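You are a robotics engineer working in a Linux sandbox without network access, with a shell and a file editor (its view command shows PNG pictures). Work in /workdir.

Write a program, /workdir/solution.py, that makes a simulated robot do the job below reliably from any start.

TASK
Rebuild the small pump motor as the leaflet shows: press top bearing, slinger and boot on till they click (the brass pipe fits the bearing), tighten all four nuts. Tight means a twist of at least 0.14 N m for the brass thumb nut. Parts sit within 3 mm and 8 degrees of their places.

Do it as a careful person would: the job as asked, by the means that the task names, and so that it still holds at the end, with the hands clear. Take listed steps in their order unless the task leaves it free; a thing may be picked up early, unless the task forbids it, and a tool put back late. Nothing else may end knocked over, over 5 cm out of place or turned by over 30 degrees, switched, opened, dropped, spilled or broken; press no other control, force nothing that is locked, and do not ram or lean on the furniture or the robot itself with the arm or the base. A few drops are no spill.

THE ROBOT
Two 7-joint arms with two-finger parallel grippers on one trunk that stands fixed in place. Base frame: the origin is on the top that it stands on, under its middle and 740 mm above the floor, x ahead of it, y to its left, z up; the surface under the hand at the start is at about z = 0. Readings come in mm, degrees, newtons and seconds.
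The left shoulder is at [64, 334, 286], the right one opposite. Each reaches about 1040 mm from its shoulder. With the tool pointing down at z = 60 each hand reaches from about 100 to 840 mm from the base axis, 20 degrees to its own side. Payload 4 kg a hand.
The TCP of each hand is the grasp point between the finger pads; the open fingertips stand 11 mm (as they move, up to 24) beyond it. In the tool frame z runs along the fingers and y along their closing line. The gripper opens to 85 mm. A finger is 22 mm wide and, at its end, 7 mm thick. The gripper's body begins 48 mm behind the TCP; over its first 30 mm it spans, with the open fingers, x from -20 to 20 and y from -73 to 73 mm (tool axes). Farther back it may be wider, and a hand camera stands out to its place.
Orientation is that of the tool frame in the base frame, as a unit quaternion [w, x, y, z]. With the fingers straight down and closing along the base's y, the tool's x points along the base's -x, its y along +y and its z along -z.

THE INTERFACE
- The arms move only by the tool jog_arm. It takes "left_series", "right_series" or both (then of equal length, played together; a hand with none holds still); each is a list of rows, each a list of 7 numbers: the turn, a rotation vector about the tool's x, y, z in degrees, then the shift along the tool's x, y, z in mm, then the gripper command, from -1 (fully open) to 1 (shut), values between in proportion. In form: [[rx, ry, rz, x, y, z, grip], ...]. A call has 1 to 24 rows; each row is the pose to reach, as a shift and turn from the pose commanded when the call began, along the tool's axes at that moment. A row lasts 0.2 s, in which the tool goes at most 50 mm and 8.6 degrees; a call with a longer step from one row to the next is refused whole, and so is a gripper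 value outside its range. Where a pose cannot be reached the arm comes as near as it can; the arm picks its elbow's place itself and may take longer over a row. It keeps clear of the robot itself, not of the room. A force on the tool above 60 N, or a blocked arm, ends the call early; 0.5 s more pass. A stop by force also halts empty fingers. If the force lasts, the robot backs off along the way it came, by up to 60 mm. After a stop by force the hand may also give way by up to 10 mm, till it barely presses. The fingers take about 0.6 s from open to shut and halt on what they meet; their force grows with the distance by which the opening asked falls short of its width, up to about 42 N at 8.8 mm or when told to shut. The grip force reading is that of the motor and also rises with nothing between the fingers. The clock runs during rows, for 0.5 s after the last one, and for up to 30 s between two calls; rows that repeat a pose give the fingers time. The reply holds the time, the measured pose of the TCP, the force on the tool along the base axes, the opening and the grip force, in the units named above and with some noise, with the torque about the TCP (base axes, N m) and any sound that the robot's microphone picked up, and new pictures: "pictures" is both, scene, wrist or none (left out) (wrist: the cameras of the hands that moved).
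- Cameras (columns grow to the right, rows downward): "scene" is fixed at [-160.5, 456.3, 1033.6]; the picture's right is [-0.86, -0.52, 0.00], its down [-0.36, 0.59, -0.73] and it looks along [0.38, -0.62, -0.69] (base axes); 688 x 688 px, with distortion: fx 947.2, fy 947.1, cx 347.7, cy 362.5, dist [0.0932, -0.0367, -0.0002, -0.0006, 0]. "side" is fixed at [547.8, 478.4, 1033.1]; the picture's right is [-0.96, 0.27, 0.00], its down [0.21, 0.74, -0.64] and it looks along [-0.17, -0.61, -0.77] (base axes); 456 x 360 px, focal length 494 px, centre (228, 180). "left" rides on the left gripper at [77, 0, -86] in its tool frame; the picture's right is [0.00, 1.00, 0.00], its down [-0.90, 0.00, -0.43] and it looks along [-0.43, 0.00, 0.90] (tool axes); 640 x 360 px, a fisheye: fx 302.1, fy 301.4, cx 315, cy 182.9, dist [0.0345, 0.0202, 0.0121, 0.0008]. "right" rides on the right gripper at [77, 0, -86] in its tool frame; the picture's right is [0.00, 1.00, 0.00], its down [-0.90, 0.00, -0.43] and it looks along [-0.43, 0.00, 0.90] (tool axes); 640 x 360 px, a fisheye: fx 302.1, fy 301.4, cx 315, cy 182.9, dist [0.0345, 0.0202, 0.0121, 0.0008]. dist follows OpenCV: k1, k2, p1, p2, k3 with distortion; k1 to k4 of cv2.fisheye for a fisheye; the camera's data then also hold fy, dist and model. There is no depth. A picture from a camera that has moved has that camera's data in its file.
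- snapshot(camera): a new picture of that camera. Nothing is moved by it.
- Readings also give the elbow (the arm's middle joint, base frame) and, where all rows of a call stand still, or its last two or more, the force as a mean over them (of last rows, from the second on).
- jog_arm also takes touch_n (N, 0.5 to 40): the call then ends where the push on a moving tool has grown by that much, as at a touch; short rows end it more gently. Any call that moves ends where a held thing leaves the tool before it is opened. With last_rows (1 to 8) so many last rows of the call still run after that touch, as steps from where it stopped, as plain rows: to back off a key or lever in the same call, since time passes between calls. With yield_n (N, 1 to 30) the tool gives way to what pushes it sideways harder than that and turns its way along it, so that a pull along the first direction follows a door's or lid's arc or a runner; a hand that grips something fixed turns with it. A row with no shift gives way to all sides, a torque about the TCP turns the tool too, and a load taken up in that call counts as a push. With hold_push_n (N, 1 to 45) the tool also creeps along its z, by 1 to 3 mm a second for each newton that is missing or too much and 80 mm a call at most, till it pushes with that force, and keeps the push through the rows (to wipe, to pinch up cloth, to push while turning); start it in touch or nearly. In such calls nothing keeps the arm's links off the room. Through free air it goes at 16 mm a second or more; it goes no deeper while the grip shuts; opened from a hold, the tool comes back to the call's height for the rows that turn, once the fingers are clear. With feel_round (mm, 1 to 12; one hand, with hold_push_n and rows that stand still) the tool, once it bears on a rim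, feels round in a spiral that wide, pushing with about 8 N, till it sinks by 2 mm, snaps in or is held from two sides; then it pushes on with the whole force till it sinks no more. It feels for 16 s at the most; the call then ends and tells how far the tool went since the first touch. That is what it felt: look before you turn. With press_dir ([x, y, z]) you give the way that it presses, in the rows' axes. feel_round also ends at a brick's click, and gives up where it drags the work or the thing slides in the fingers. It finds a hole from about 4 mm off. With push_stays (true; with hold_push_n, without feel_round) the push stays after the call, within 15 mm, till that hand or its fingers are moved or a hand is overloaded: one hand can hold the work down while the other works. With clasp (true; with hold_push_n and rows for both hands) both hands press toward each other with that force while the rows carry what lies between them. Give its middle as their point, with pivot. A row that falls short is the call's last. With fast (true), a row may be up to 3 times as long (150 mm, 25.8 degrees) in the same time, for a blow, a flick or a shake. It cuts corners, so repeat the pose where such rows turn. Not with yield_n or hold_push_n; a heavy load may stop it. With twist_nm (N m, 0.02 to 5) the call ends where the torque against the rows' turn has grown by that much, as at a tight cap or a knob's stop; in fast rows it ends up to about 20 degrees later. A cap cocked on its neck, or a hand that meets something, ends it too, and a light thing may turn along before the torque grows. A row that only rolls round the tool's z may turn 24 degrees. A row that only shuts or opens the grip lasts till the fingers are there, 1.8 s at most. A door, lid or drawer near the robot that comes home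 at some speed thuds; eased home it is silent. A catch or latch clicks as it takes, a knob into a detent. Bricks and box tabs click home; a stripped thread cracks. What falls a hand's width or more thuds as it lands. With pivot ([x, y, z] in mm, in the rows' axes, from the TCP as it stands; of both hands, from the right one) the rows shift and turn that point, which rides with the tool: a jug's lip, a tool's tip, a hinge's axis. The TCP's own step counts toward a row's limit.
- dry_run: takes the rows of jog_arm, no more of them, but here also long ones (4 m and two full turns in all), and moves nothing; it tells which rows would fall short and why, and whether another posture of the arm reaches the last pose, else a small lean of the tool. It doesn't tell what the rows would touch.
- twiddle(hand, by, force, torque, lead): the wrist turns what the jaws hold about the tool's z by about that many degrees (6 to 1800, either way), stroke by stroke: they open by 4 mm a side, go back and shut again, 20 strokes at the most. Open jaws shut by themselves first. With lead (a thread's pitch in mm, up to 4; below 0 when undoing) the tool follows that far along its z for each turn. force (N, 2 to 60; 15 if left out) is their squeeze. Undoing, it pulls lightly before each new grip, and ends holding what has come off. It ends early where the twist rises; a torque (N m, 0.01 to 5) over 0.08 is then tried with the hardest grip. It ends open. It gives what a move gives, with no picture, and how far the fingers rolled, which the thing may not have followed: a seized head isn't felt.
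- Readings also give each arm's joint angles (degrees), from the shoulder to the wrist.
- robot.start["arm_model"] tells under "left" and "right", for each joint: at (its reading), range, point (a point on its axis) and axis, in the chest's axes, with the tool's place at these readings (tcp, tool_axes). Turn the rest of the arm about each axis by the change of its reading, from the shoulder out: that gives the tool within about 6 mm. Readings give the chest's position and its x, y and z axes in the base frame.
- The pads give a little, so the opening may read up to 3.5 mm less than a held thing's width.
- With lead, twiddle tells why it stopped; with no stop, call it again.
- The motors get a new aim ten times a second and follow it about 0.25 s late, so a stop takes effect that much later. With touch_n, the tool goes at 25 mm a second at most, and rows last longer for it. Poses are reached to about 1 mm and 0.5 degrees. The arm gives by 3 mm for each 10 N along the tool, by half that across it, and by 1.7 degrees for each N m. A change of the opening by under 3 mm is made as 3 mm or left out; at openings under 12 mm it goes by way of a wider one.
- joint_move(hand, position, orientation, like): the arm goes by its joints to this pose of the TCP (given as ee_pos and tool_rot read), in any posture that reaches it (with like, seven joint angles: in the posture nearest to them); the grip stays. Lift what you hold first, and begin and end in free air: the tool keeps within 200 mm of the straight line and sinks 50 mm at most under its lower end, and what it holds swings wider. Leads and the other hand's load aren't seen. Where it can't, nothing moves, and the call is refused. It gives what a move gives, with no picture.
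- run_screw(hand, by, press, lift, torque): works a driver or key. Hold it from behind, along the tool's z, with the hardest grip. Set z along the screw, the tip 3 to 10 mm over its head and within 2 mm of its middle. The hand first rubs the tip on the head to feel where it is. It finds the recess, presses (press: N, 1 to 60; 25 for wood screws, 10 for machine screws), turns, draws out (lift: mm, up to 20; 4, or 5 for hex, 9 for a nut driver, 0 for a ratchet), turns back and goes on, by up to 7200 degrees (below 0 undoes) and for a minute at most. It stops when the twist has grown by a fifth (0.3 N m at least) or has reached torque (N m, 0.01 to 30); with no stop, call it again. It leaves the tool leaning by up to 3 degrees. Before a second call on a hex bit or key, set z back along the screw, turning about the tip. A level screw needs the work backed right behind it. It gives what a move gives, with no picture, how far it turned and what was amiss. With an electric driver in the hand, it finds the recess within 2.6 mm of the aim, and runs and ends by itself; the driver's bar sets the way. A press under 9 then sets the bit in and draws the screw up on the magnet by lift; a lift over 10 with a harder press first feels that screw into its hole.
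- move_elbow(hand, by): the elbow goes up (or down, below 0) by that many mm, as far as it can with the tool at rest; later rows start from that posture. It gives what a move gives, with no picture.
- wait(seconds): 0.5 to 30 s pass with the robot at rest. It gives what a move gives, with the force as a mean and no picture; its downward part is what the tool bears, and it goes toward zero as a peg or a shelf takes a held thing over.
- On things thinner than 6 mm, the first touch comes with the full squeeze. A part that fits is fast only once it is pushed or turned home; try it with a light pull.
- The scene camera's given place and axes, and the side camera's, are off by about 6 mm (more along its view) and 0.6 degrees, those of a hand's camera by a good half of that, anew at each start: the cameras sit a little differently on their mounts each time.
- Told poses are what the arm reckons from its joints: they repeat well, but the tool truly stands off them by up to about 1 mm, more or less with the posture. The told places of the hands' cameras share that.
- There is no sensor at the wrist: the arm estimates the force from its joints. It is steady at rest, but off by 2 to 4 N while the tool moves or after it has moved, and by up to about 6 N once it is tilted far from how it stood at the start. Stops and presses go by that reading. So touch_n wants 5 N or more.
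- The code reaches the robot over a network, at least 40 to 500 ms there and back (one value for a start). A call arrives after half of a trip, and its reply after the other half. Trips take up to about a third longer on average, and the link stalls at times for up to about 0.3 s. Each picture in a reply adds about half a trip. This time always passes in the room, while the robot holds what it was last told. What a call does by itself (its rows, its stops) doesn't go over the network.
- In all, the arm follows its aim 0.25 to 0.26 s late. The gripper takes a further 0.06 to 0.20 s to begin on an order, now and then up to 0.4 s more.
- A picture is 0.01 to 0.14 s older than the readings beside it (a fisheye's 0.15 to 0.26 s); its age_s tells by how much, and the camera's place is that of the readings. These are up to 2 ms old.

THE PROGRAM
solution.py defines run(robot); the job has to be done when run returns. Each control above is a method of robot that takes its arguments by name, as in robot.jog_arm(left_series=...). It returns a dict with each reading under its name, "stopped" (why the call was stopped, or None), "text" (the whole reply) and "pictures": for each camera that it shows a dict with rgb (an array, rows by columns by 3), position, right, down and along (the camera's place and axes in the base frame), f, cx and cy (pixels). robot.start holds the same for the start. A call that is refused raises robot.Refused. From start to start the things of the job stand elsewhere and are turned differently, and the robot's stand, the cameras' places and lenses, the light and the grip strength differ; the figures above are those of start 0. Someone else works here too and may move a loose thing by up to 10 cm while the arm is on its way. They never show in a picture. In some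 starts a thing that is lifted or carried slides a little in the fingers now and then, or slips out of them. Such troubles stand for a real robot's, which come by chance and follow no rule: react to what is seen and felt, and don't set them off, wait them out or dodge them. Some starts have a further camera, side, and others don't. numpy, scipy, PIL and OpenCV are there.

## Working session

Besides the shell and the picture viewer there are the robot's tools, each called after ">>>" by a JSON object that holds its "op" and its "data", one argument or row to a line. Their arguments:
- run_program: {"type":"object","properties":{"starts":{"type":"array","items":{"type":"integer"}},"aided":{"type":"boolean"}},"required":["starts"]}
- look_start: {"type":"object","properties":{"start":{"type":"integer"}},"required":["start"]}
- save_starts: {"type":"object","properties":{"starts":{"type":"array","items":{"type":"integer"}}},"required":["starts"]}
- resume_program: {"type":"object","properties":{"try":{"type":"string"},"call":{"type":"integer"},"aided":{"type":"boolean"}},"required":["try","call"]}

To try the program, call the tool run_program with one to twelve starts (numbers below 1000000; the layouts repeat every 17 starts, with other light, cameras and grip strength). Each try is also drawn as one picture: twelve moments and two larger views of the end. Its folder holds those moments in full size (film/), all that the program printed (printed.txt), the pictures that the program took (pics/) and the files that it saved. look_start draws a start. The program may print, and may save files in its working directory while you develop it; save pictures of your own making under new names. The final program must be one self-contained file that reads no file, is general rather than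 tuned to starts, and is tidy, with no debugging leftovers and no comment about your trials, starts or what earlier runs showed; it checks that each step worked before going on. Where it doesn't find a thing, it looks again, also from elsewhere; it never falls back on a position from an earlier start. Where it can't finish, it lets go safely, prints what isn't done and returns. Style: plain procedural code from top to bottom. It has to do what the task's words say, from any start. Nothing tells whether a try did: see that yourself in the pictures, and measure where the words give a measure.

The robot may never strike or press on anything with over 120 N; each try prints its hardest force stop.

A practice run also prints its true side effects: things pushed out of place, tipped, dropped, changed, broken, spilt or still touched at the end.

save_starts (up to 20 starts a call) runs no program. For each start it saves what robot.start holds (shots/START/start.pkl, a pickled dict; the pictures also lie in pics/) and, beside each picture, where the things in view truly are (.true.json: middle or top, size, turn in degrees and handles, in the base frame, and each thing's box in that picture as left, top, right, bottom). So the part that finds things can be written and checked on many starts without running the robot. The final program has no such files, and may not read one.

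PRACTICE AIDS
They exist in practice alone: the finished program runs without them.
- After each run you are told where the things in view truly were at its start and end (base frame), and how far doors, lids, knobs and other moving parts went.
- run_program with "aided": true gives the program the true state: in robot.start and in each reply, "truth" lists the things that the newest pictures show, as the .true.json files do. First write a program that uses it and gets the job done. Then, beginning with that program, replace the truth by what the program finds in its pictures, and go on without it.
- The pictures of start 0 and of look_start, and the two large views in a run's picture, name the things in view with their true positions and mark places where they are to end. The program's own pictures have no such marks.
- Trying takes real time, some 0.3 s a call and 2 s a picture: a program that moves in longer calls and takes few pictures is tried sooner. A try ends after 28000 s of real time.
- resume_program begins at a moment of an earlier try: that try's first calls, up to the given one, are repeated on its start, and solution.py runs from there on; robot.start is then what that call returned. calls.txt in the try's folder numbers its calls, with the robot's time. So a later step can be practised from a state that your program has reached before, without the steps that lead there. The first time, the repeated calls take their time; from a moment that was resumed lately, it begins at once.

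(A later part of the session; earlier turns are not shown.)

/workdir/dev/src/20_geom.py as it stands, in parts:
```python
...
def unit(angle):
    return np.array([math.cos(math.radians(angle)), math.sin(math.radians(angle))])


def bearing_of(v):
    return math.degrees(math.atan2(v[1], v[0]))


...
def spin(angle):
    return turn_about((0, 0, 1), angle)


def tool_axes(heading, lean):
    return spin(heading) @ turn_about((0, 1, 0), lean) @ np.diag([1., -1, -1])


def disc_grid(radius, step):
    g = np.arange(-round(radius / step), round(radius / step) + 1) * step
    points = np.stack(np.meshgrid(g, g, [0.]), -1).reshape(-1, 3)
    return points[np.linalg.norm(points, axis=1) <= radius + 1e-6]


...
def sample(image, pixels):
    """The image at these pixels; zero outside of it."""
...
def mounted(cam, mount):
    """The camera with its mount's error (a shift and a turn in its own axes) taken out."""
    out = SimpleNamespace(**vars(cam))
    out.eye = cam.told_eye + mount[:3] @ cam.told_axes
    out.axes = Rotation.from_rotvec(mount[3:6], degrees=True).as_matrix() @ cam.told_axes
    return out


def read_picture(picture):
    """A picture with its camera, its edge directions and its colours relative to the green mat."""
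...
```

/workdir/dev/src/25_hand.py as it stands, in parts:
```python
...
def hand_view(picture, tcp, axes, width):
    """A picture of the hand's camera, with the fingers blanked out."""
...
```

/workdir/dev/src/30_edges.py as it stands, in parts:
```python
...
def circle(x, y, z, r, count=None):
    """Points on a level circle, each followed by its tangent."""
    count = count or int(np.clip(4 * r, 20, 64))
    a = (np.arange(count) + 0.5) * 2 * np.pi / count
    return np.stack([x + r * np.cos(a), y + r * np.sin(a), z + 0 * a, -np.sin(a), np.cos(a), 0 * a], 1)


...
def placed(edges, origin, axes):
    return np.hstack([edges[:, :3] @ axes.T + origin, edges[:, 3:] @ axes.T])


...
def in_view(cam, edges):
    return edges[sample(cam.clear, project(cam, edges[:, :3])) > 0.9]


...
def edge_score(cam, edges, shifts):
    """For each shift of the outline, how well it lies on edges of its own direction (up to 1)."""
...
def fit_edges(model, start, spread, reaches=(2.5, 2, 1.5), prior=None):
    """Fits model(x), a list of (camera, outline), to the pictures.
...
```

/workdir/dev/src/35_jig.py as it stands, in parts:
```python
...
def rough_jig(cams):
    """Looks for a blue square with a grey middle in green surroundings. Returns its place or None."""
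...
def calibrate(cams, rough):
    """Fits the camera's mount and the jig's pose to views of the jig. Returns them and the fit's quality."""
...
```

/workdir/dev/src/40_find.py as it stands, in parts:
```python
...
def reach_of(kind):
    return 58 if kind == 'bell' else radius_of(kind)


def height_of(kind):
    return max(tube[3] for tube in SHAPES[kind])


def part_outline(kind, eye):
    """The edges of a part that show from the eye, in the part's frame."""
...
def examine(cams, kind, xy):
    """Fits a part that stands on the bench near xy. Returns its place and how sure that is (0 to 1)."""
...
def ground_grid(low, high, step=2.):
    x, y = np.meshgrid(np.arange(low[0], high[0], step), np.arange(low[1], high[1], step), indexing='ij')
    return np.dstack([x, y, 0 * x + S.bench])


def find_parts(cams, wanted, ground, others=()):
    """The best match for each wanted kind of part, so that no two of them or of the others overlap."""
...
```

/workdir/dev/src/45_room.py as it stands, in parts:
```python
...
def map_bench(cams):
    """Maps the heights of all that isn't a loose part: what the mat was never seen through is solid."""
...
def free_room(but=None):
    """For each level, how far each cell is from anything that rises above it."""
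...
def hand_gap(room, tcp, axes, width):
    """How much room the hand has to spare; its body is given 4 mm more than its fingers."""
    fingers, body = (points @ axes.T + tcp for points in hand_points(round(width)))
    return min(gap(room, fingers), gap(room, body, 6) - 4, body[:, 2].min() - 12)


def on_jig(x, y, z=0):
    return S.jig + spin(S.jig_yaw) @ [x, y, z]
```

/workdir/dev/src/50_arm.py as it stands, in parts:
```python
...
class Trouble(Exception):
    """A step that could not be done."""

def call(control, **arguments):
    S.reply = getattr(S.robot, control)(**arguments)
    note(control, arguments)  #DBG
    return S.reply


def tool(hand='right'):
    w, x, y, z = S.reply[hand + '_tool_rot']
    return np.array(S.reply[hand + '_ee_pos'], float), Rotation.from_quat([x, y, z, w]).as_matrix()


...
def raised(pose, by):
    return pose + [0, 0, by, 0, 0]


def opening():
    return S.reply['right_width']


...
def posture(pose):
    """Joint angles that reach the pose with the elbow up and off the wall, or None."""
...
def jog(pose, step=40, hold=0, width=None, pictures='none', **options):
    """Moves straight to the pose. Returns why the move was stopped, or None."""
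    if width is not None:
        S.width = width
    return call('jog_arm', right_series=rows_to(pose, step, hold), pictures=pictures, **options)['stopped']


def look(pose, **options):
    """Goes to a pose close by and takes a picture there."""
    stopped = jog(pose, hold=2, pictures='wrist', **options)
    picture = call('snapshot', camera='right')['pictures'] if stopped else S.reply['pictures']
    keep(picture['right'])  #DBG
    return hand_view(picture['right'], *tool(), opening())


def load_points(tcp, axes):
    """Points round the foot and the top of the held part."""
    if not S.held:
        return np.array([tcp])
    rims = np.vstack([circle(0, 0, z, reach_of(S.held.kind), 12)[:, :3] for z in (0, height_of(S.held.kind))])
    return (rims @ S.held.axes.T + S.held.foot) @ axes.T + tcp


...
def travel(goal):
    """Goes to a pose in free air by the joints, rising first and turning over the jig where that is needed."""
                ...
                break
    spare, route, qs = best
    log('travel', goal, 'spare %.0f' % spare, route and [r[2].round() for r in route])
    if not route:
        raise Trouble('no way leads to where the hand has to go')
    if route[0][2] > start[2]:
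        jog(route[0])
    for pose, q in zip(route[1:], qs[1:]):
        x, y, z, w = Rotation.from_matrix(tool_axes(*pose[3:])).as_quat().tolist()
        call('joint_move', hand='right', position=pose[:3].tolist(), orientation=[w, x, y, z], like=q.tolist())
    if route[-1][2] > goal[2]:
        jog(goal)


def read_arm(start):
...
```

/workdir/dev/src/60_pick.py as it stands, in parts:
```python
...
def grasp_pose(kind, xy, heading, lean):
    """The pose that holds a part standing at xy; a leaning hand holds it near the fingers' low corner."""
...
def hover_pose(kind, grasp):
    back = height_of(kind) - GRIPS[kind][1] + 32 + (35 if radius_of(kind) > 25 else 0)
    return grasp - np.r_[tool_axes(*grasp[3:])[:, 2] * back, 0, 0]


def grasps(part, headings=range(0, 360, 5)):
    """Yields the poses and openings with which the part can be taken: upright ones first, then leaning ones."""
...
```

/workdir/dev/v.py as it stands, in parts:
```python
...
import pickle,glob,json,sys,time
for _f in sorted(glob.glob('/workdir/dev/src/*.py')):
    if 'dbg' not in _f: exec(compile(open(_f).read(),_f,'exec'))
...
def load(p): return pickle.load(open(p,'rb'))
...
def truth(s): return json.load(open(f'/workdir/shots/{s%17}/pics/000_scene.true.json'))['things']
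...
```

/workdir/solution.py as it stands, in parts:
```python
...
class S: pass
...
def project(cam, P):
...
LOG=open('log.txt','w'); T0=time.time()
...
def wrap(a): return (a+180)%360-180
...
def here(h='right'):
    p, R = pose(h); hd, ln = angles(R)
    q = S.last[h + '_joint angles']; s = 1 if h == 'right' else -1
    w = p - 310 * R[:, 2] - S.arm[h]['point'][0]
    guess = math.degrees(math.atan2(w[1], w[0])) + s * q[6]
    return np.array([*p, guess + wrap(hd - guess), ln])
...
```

```bash
cd /workdir; cat > dev/src/12_dbg.py <<'E'
import time, pickle, base64, zlib
np.set_printoptions(suppress=True, precision=1, linewidth=200)
T0 = time.time(); LOG = open('log.txt', 'w'); CALLS = [0]; PICS = [0]; TAG = ['']
def log(*a):
    print('[%d %.0f/%.0f]' % (CALLS[0], S.reply.get('time_s', 0), time.time() - T0), *[round(float(x), 2) if isinstance(x, (float, np.floating)) else x for x in a], file=LOG, flush=True)
def note(control, arguments):
    CALLS[0] += 1; r = S.reply
    extra = [k + (': %s' % (v,) if v is not None and v is not True else '') for k, v in r.items() if not k.startswith(('left_', 'right_', 'chest', 'text', 'time_s', 'pictures', 'stopped', 'truth', 'arm_model'))]
    opts = {k: v for k, v in arguments.items() if k not in ('right_series', 'left_series', 'pictures', 'position', 'orientation', 'like', 'hand')}
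    if 'right_ee_pos' in r:
        log('   ', control[:5], opts or '', here(), 'w', r['right_width'], 'F', np.array(r['right_ft_force']), 'q3 %.0f' % r['right_joint angles'][2], r['stopped'] or '', *extra)
    else: log('   ', control, opts, *extra)
def keep(picture):
    PICS[0] += 1; tcp, R = tool()
    pickle.dump(dict(picture, tcp=tcp, R=R, width=opening(), tag=TAG[0], mount=S.mount, held=S.held, jig=getattr(S, 'jig', None), jig_yaw=getattr(S, 'jig_yaw', 0)), open('p%03d.pkl' % PICS[0], 'wb'))
    log('    picture', PICS[0], TAG[0])
def checkpoint(step):
    TAG[0] = str(step)
    pickle.dump({k: v for k, v in vars(S).items() if k not in ('robot', 'reply', 'dbg', 'cams')}, open('state_%s.pkl' % step, 'wb'))
    log('=== step', step, 'after call', CALLS[0])
E
cat > dev/build.py <<'E'
#!/usr/bin/env python3
# build.py [final] | [resume RUNFOLDER STEP]
import sys,glob,re,base64,zlib,ast
final='final' in sys.argv
src=''.join(open(f).read() for f in sorted(glob.glob('/workdir/dev/src/*.py')) if not(final and 'dbg' in f))
if final:
    src=''.join(l for l in src.splitlines(True) if not l.rstrip().endswith('#DBG') and not l.strip().startswith('log('))
else:
    state='None'
    if 'resume' in sys.argv:
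        d,step=sys.argv[2:4]
        state=repr(base64.b64encode(zlib.compress(open(f'{d}/state_{step}.pkl','rb').read())).decode())
        n=re.findall(r'=== step %s after call (\d+)'%step,open(d+'/log.txt').read())[-1]
        print('resume',d,'call',n); src+=f'\nFIRST={step!r}\nCALLS[0]={n}\n'
    src+=f'\nSTATE={state}\n'
ast.parse(src); open('/workdir/solution.py','w').write(src); print(len(src.splitlines()),'lines')
E
chmod +x dev/build.py
cat >> dev/src/40_find.py <<'E'


def ear_outline(yaw):
    rims = [circle(*(50 * unit(yaw + 45 + 90 * i)), 12, r) for i in range(4) for r in (2.9, 7.3)]
    rims = np.vstack(rims)
    return rims[np.hypot(rims[:, 0], rims[:, 1]) > 46]


def pinpoint(cam, part):
    """Measures a part on the bench from close by. Returns whether it is still about where it was."""
    xy, sure = examine([cam], part.kind, part.xy)
    log('pinpoint', part.kind, xy - part.xy, sure, S.why)
    if sure < 0.17:
        return False
    origin = np.array([*xy, S.bench])
    edges, yaw = part_outline(part.kind, cam.eye - origin), 0
    if part.kind == 'bell':
        yaw = max(range(90), key=lambda a: edge_score(
            cam, in_view(cam, placed(ear_outline(a), origin, np.eye(3))), disc_grid(1, 1)).max())
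        edges = np.vstack([edges, ear_outline(yaw)])
    edges = placed(in_view(cam, placed(edges, origin, np.eye(3))), -origin, np.eye(3))
    x, share = fit_edges(lambda x: [(cam, placed(edges, origin + [x[0], x[1], 0], spin(x[2])))], [0, 0, 0],
                         [1, 1, 1 if part.kind == 'bell' else 0.01])
    log('   fit', x, share)
    part.xy = xy + x[:2]
    if part.kind == 'bell':
        part.yaw = yaw + x[2]
    return True


def nameplate(cams, xy):
    """Which way the stator's nameplate faces, by how much that is in doubt, and how well each side was seen."""
    angles = np.arange(360)
    normals = np.array([[*unit(a), 0] for a in angles])
    foot, contrast, weight = normals * 41.3 + [*xy, S.bench], 0, 1e-6
    for cam in cams:
        pixels = project(cam, foot + np.array([[[0, 0, z]] for z in (27, 33, 39, 45, 51, 67, 70, 73)]))
        light, d = sample(cam.tone, pixels)[..., 0], cam.eye - foot - [0, 0, 40]
        facing = (d * normals).sum(1) / (d * d).sum(1) * 300
        w = np.maximum(facing - 0.12, 0) * sample(cam.clear, pixels).min(0)
        contrast, weight = contrast + w * (np.median(light[:5], 0) - light[5:].mean(0)), weight + w
    seen = np.minimum(weight / 0.1, 1)
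    evidence = seen * (np.clip(contrast / weight, 0, 0.6) - 0.3)
    scores = np.array([evidence[np.abs(wrap(angles - a)) <= 42].sum() for a in angles])
    likely = wrap(angles[scores > scores.max() - 0.6] - scores.argmax())
    return scores.argmax() + likely.mean(), np.ptp(likely) + 360 * (scores.max() < 4), seen
E
cat > /tmp/a.py <<'E'
exec(open('dev/v.py').read())
cal=load('dev/cal007.pkl')
for s in cal:
    S.mount,o,yaw=cal[s]; S.bench=o[2]
    cams=[hand_view(v,v['tcp'],v['R'],v['width']) for v in load(f'runs/007_start{s}/views.pkl') if v['tag'] in('survey','calib')]
    t=[t for t in truth(s) if 'stator' in t['name']][0]
    p,q=examine(cams,'stator',t['centre'][:2])
    a,d,seen=nameplate(cams,p); print(s,'err %.1f'%wrap(a-t['yaw']+90),d,seen.mean().round(2))
E
python3 /tmp/a.py
```

```text
0 err 1.0 6.0 0.71
3 err 0.0 366.0 0.55
4 err 0.5 7.0 0.56
7 err 3.0 6.0 0.54
9 err 2.0 6.0 0.63
12 err 1.5 5.0 0.82
13 err 0.0 6.0 0.54
14 err 0.0 4.0 0.66
15 err -36.5 15.0 0.58
```

```bash
cd /workdir; python3 - <<'E'
p='dev/src/40_find.py'; s=open(p).read()
s=s.replace("w = np.maximum(facing - 0.12, 0) * sample","w = np.maximum(facing - 0.12, 0) ** 2 * sample").replace("seen = np.minimum(weight / 0.1, 1)","seen = np.minimum(weight / 0.02, 1)")
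open(p,'w').write(s)
E
python3 /tmp/a.py | tr '\n' ';'
cat > dev/src/55_survey.py <<'E'

# ---------------------------------------------------------------- looking the bench over

def park_left():
    """Swings the left hand round its shoulder, out of the right one's way."""
    tcp, axes = tool('left')
    shoulder = S.base * [1, -1]
    side, reach = bearing_of(tcp[:2] - shoulder), np.linalg.norm(tcp[:2] - shoulder)
    way = [[*(shoulder + (reach + (310 - reach) * t) * unit(side + (30 - side) * t)), tcp[2] + (380 - tcp[2]) * t]
           for t in np.linspace(0, 1, 21)[1:]]
    call('jog_arm', left_series=[[0, 0, 0, *((p - tcp) @ axes).tolist(), -1] for p in way], fast=True, pictures='none')


def view_from(pose):
    """Takes a picture from high over the bench, or returns None where the arm can't go there."""
    pose = np.array(pose, float)
    q = posture(pose)
    if q is None:
        return None
    if S.heights is None:
        joint_move(pose, q)
    else:
        travel(pose)
    return look(pose)


def find_jig():
    """Finds the jig, and learns from views of it how the hand's camera sits on its mount."""
    rough = rough_jig([read_picture(picture) for picture in S.reply['pictures'].values()])
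    park_left()
    cams = []
    for y in (None, -250, 0, -450):
        if y is not None:
            cams.append(view_from([380, y, 380, 0, 0]))
            rough = rough_jig(cams + [read_picture(call('snapshot', camera='scene')['pictures']['scene'])])
        if rough is not None:
            first = 90 if S.reply['right_joint angles'][6] > 0 else -90
            views = [view_from([*rough, z, heading, 0]) for heading, z in ((first, 180), (0, 290), (-first, 180), (0, 180))]
            views = [cam for cam in views if cam]
            mount, S.jig, S.jig_yaw, quality = calibrate(views, rough)
            if quality > 0.45 and len(views) > 2:
                S.mount, S.bench = mount, S.jig[2]
                return [mounted(cam, mount) for cam in views]
    raise Trouble('the jig was not found')


def bench_ground():
    return ground_grid(S.jig[:2] + [-420, -490], S.jig[:2] + [190, 240])


def survey(cams):
    """Finds all the parts and maps what else is on the bench."""
    wanted = [kind for kind in SHAPES for _ in range(COUNTS.get(kind, 1))]
    for x, y in ((60, 30), (60, -150), (60, -330), (-130, -330), (-250, -350), (-130, -150), (-130, 30), (-220, 90)):
        if np.linalg.norm(S.jig[:2] + [x, y] - S.base) > 200:
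            cams += filter(None, [view_from([*(S.jig[:2] + [x, y]), 300, 0, 0])])
    S.loose = find_parts(cams, wanted, bench_ground())
    log('found', [(p.kind, p.xy.round().tolist(), round(p.sure, 2)) for p in S.loose])
    map_bench(cams)
    for part in S.loose:
        if part.kind == 'stator':
            part.yaw = nameplate(cams, part.xy)[0]
E
python3 - <<'E'
p='dev/src/50_arm.py'; s=open(p).read()
s=s.replace("""        x, y, z, w = Rotation.from_matrix(tool_axes(*pose[3:])).as_quat().tolist()
        call('joint_move', hand='right', position=pose[:3].tolist(), orientation=[w, x, y, z], like=q.tolist())
""","""        joint_move(pose, q)
""")
s=s.replace('''def load_points(''','''def joint_move(pose, q):
    x, y, z, w = Rotation.from_matrix(tool_axes(*pose[3:])).as_quat().tolist()
    call('joint_move', hand='right', position=pose[:3].tolist(), orientation=[w, x, y, z], like=q.tolist())


def grip(width):
    jog(here(), width=width)


def load_points(''')
s=s.replace('''def call(control, **arguments):
    S.reply = getattr(S.robot, control)(**arguments)
''','''def call(control, **arguments):
    S.reply = {**{k: v for k, v in S.reply.items() if k.startswith(('left_', 'right_'))},
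               **getattr(S.robot, control)(**arguments)}
''')
open(p,'w').write(s)
E
cat >> dev/src/60_pick.py <<'E'


def face_nameplate(part):
    """Looks at the stator from its sides until it is clear which way its nameplate faces."""
    cams, tried, aim = [], [], part.yaw
    room = free_room()
    for _ in range(7):
        poses = [np.array([*(part.xy + out * unit(side)), z, heading, 0])
                 for side in range(0, 360, 15) for out, z, heading in ((60, 150, side), (100, 230, side), (190, 260, side + 180))
                 if all(abs(wrap(side - old)) > 25 for old in tried)]
        poses.sort(key=lambda p: abs(wrap(bearing_of(p[:2] - part.xy) - aim)) + p[2] / 4)
        pose = next((p for p in poses if hand_gap(room, p[:3], tool_axes(*p[3:]), 85) > 12 and posture(p) is not None), None)
        if pose is None:
            break
        tried.append(bearing_of(pose[:2] - part.xy))
        cams.append(view_from(pose))
        xy, sure = examine(cams, 'stator', part.xy)
        part.yaw, doubt, seen = nameplate(cams, xy)
        log('nameplate', part.yaw, doubt, xy - part.xy, sure)
        if doubt < 9:
            return
        aim = part.yaw if doubt < 90 else np.convolve(np.tile(seen, 3), np.hanning(121), 'same')[360:720].argmin()
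    print('The nameplate of the stator was not seen clearly.')


def take(part, headings=range(0, 360, 5)):
    """Takes a part from the bench and lifts it a little."""
    for _ in range(5):
        pose, width = next(grasps(part, headings), (None, None))
        if pose is None:
            raise Trouble('the hand has no room to take the ' + part.kind)
        log('take', part.kind, pose, width)
        hover = hover_pose(part.kind, pose)
        if abs(width - opening()) > 20:
            grip(width)
        travel(hover)
        if not pinpoint(look(hover, width=width), part):
            raise Trouble('lost ' + part.kind)
        pose = grasp_pose(part.kind, part.xy, *pose[3:])
        depth = height_of(part.kind) - GRIPS[part.kind][1] + 5
        jog(pose - np.r_[tool_axes(*pose[3:])[:, 2] * depth, 0, 0], hold=1)
        if jog(pose, step=4, touch_n=9):
            raise Trouble('touched ' + part.kind)
        look(pose)
        grip(0)
        tcp, axes = tool()
        S.held = SimpleNamespace(kind=part.kind, foot=([*part.xy, S.bench] - tcp) @ axes * [1, 0, 1],
                                 axes=axes.T @ spin(part.yaw), width=opening(), lean=pose[4])
        S.loose.remove(part)
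        look(raised(here(), 30), step=15)
        return


def holding_at(foot, heading):
    """The pose at which the held part stands upright with its foot at that point."""
    return np.array([*(foot - tool_axes(heading, S.held.lean) @ S.held.foot), heading, S.held.lean])


def held_foot():
    tcp, axes = tool()
    return tcp + axes @ S.held.foot


def let_go(margin=5):
    grip(min(85, 2 * (GRIPS[S.held.kind][0] + margin)))
    S.held = None


def set_aside():
    """Stands the held part on a free spot where the upright hand can take it."""
    room, kind, now = free_room(), S.held.kind, here()
    spots = ground_grid(S.jig[:2] + [-240, -400], S.jig[:2] + [100, 170], 20).reshape(-1, 3)
    options = []
    for spot in spots:
        spare = gap(room, np.array([spot])) - reach_of(kind)
        if spare > 22 and 275 < np.linalg.norm(spot[:2] - S.base) < 600:
            options.append((np.linalg.norm(spot[:2] - now[:2]) / 10 + np.linalg.norm(spot - S.jig) / 20 - min(spare, 60), spot))
    for _, spot in sorted(options, key=lambda o: o[0]):
        turned = now[3] + bearing_of(spot[:2] - S.base) - bearing_of(now[:2] - S.base)
        for heading in turned + np.array([0, 30, -30, 60, -60]):
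            pose = holding_at(spot, heading)
            part = SimpleNamespace(kind=kind, xy=spot[:2], yaw=bearing_of(tool_axes(*pose[3:]) @ S.held.axes[:, 0]))
            upright = grasp_pose(kind, part.xy, part.yaw if kind == 'stator' else 0, 0)
            if all(hand_gap(room, p[:3], tool_axes(*p[3:]), min(85, 2 * GRIPS[kind][0] + 12)) > 10 and posture(p) is not None
                   for p in (pose, upright)):
                log('set aside', kind, pose)
                travel(raised(pose, 30))
                jog(raised(pose, 4))
                jog(raised(pose, -2), step=1.5, touch_n=6)
                part.xy = held_foot()[:2]
                let_go()
                jog(hover_pose(kind, pose))
                S.loose.append(part)
                return part
    raise Trouble('there is no free spot for the ' + kind)


def fetch(kind):
    """Takes a part of this kind with the hand upright."""
    part = min((p for p in S.loose if p.kind == kind), key=lambda p: np.linalg.norm(p.xy - S.jig[:2]))
    if kind == 'stator':
        face_nameplate(part)
    for _ in range(3):
        headings = range(0, 360, 5)
        if kind == 'stator':
            headings = [part.yaw + a + b for a in (0, 90, 180, 270) for b in range(-15, 16, 5)]
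        take(part, headings)
        if S.held.lean == 0 or kind in ('rotor', 'pipe'):
            return
        part = set_aside()
    raise Trouble('the %s could not be taken upright' % kind)
E
cat > dev/src/90_main.py <<'E'

def lower_test(kind, xy, entry, seat, heading=0):
    fetch(kind)
    if kind == 'stator':
        heading = wrap(180 + S.jig_yaw - bearing_of(tool_axes(0, 0) @ S.held.axes[:, 0]))
    if kind == 'bell':
        heading = wrap(S.jig_yaw - bearing_of(tool_axes(0, 0) @ S.held.axes[:, 0]), 90)
    at = lambda z: holding_at(on_jig(*xy, z), heading)
    above = max(entry + 12, 136 if kind in ('stator', 'bell') else 0)
    travel(at(above))
    look(at(above))
    look(at(entry + 3))
    stopped = jog(at(entry - 4), step=1.5, touch_n=7)
    log('foot', held_foot() - S.jig)
    if stopped:
        jog(here(), hold=3, hold_push_n=10, feel_round=3)
        log('foot', held_foot() - S.jig)
    if held_foot()[2] > seat + 1:
        jog(raised(here(), seat - held_foot()[2]), step=4, touch_n=8)
        log('foot', held_foot() - S.jig)
    look(here())
    let_go()
    look(raised(here(), height_of(kind) - GRIPS[kind][1] + 30))


def run(robot):
    S.robot, S.reply = robot, robot.start
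    if STATE:
        vars(S).update(pickle.loads(zlib.decompress(base64.b64decode(STATE))))
    else:
        vars(S).update(mount=np.zeros(6), heights=None, wall=-999, held=None, width=85, cup_top=32, body_top=27, shaft_top=0, stud_radius=3)
        read_arm(robot.start)
        survey(find_jig())
    steps = ['spring', 'bearing', 'stator', 'rotor', 'fan', 'sleeve', 'top']
    for step in steps[steps.index(FIRST) if STATE else 0:]:
        checkpoint(step)
        if step == 'spring': lower_test('spring', (0, 0), 27, 24.5)
        if step == 'bearing': lower_test('bearing', (0, 0), 27, 23.5)
        if step == 'stator': lower_test('stator', (0, 0), 27, 15); S.body_top = 103
        if step == 'rotor': lower_test('rotor', (0, 0), 100, 5); S.shaft_top = 153
        if step == 'top': break
        if step == 'fan': break
E
dev/build.py
```

```text
0 err 1.5 5.0 0.63;3 err -0.5 367.0 0.51;4 err 0.5 7.0 0.52;7 err 3.0 366.0 0.5;9 err 2.0 366.0 0.6;12 err 1.5 5.0 0.79;13 err 0.0 6.0 0.5;14 err 0.0 4.0 0.57;15 err 0.5 367.0 0.49;1031 lines
```

>>> {"op": "run_program", "data": {
  "starts": [0,9]
}}

```text
start 0: the program crashed; ended at 119 s after 45 calls; force stops 0; side effects: none; picture: runs/008_start0/film.png
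truly, at the start (base frame, mm): wave spring middle [403.0, -115.0, 4.0], turned -149.0 degrees; small ball bearing middle [256.0, -699.0, 5.0], turned 163.0 degrees; small stator middle [204.0, -450.0, 40.0], turned 2.0 degrees; small rotor middle [332.0, -627.0, 69.0], turned -118.0 degrees; cooling fan middle [149.0, -568.0, 14.0], turned 35.0 degrees; brass shaft sleeve middle [184.0, -279.0, 6.0], turned -134.0 degrees; small end bell middle [454.0, -638.0, 16.0], turned 59.0 degrees; stud spacer middle [364.0, -384.0, 5.0], turned -82.0 degrees; stud spacer middle [474.0, -338.0, 5.0], turned -144.0 degrees; stud spacer middle [465.0, -253.0, 5.0], turned -115.0 degrees; stud spacer middle [310.0, -334.0, 5.0], turned 170.0 degrees; small capacitor middle [415.0, -310.0, 32.0], turned -160.0 degrees; small ball bearing middle [248.0, -156.0, 5.0], turned 79.0 degrees; brass thumb nut middle [478.0, -480.0, 7.0], turned 112.0 degrees; brass thumb nut middle [319.0, -537.0, 7.0], turned 94.0 degrees; brass thumb nut middle [305.0, -468.0, 7.0], turned 31.0 degrees
truly, at the end (base frame, mm): wave spring middle [381.0, -232.0, 18.0], turned 155.0 degrees; small ball bearing middle [256.0, -699.0, 5.0], turned 163.0 degrees; small stator middle [204.0, -450.0, 40.0], turned 2.0 degrees; small rotor middle [332.0, -627.0, 69.0], turned -118.0 degrees; cooling fan middle [149.0, -568.0, 14.0], turned 35.0 degrees; brass shaft sleeve middle [184.0, -279.0, 6.0], turned -134.0 degrees; small end bell middle [454.0, -638.0, 16.0], turned 59.0 degrees; stud spacer middle [364.0, -384.0, 5.0], turned -82.0 degrees; stud spacer middle [474.0, -338.0, 5.0], turned -144.0 degrees; stud spacer middle [465.0, -253.0, 5.0], turned -115.0 degrees; stud spacer middle [310.0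, -334.0, 5.0], turned 170.0 degrees; small capacitor middle [415.0, -310.0, 32.0], turned -160.0 degrees; small ball bearing middle [259.0, -249.0, 5.0], turned 79.0 degrees; brass thumb nut middle [478.0, -480.0, 7.0], turned 112.0 degrees; brass thumb nut middle [319.0, -537.0, 7.0], turned 94.0 degrees; brass thumb nut middle [305.0, -468.0, 7.0], turned 31.0 degrees
Traceback (most recent call last):
  File "solution.py", line 1025, in run
    if step == 'bearing': lower_test('bearing', (0, 0), 27, 23.5)
                          ~~~~~~~~~~^^^^^^^^^^^^^^^^^^^^^^^^^^^^^
  File "solution.py", line 990, in lower_test
    fetch(kind)
    ~~~~~^^^^^^
  File "solution.py", line 983, in fetch
    take(part, headings)
    ~~~~^^^^^^^^^^^^^^^^
  File "solution.py", line 914, in take
    raise Trouble('lost ' + part.kind)
<run_path>.Trouble: lost bearing

start 9: the program ran to its end; ended at 241 s after 112 calls; force stops 0; side effects: none; picture: runs/008_start9/film.png
truly, at the start (base frame, mm): wave spring middle [329.0, 178.0, 4.0], turned -3.0 degrees; small ball bearing middle [463.0, -384.0, 5.0], turned -80.0 degrees; small stator middle [252.0, -181.0, 40.0], turned -92.0 degrees; small rotor middle [170.0, -175.0, 69.0], turned -71.0 degrees; cooling fan middle [490.0, -266.0, 14.0], turned 2.0 degrees; brass shaft sleeve middle [283.0, 197.0, 6.0], turned 160.0 degrees; small end bell middle [212.0, -327.0, 16.0], turned 139.0 degrees; stud spacer middle [327.0, -115.0, 5.0], turned 111.0 degrees; stud spacer middle [478.0, 90.0, 5.0], turned -12.0 degrees; stud spacer middle [155.0, 165.0, 5.0], turned 87.0 degrees; stud spacer middle [395.0, 173.0, 5.0], turned -177.0 degrees; small capacitor middle [288.0, 14.0, 32.0], turned 172.0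 degrees; small ball bearing middle [109.0, -110.0, 5.0], turned 170.0 degrees; brass thumb nut middle [231.0, -82.0, 7.0], turned 46.0 degrees; brass thumb nut middle [334.0, -238.0, 7.0], turned 8.0 degrees; brass thumb nut middle [273.0, -83.0, 7.0], turned -3.0 degrees
truly, at the end (base frame, mm): wave spring middle [380.0, 68.0, 18.0], turned 16.0 degrees; small ball bearing middle [463.0, -384.0, 5.0], turned -80.0 degrees; small stator middle [380.0, 68.0, 62.0], turned -91.0 degrees; small rotor middle [415.0, 68.0, 110.0], turned -89.0 degrees; cooling fan middle [490.0, -266.0, 14.0], turned 2.0 degrees; brass shaft sleeve middle [283.0, 197.0, 6.0], turned 160.0 degrees; small end bell middle [212.0, -327.0, 16.0], turned 139.0 degrees; stud spacer middle [327.0, -115.0, 5.0], turned 111.0 degrees; stud spacer middle [478.0, 90.0, 5.0], turned -12.0 degrees; stud spacer middle [155.0, 165.0, 5.0], turned 87.0 degrees; stud spacer middle [395.0, 173.0, 5.0], turned -177.0 degrees; small capacitor middle [288.0, 14.0, 32.0], turned 172.0 degrees; small ball bearing middle [380.0, 68.0, 27.0], turned 164.0 degrees; brass thumb nut middle [231.0, -82.0, 7.0], turned 46.0 degrees; brass thumb nut middle [334.0, -238.0, 7.0], turned 8.0 degrees; brass thumb nut middle [273.0, -83.0, 7.0], turned -3.0 degrees
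```

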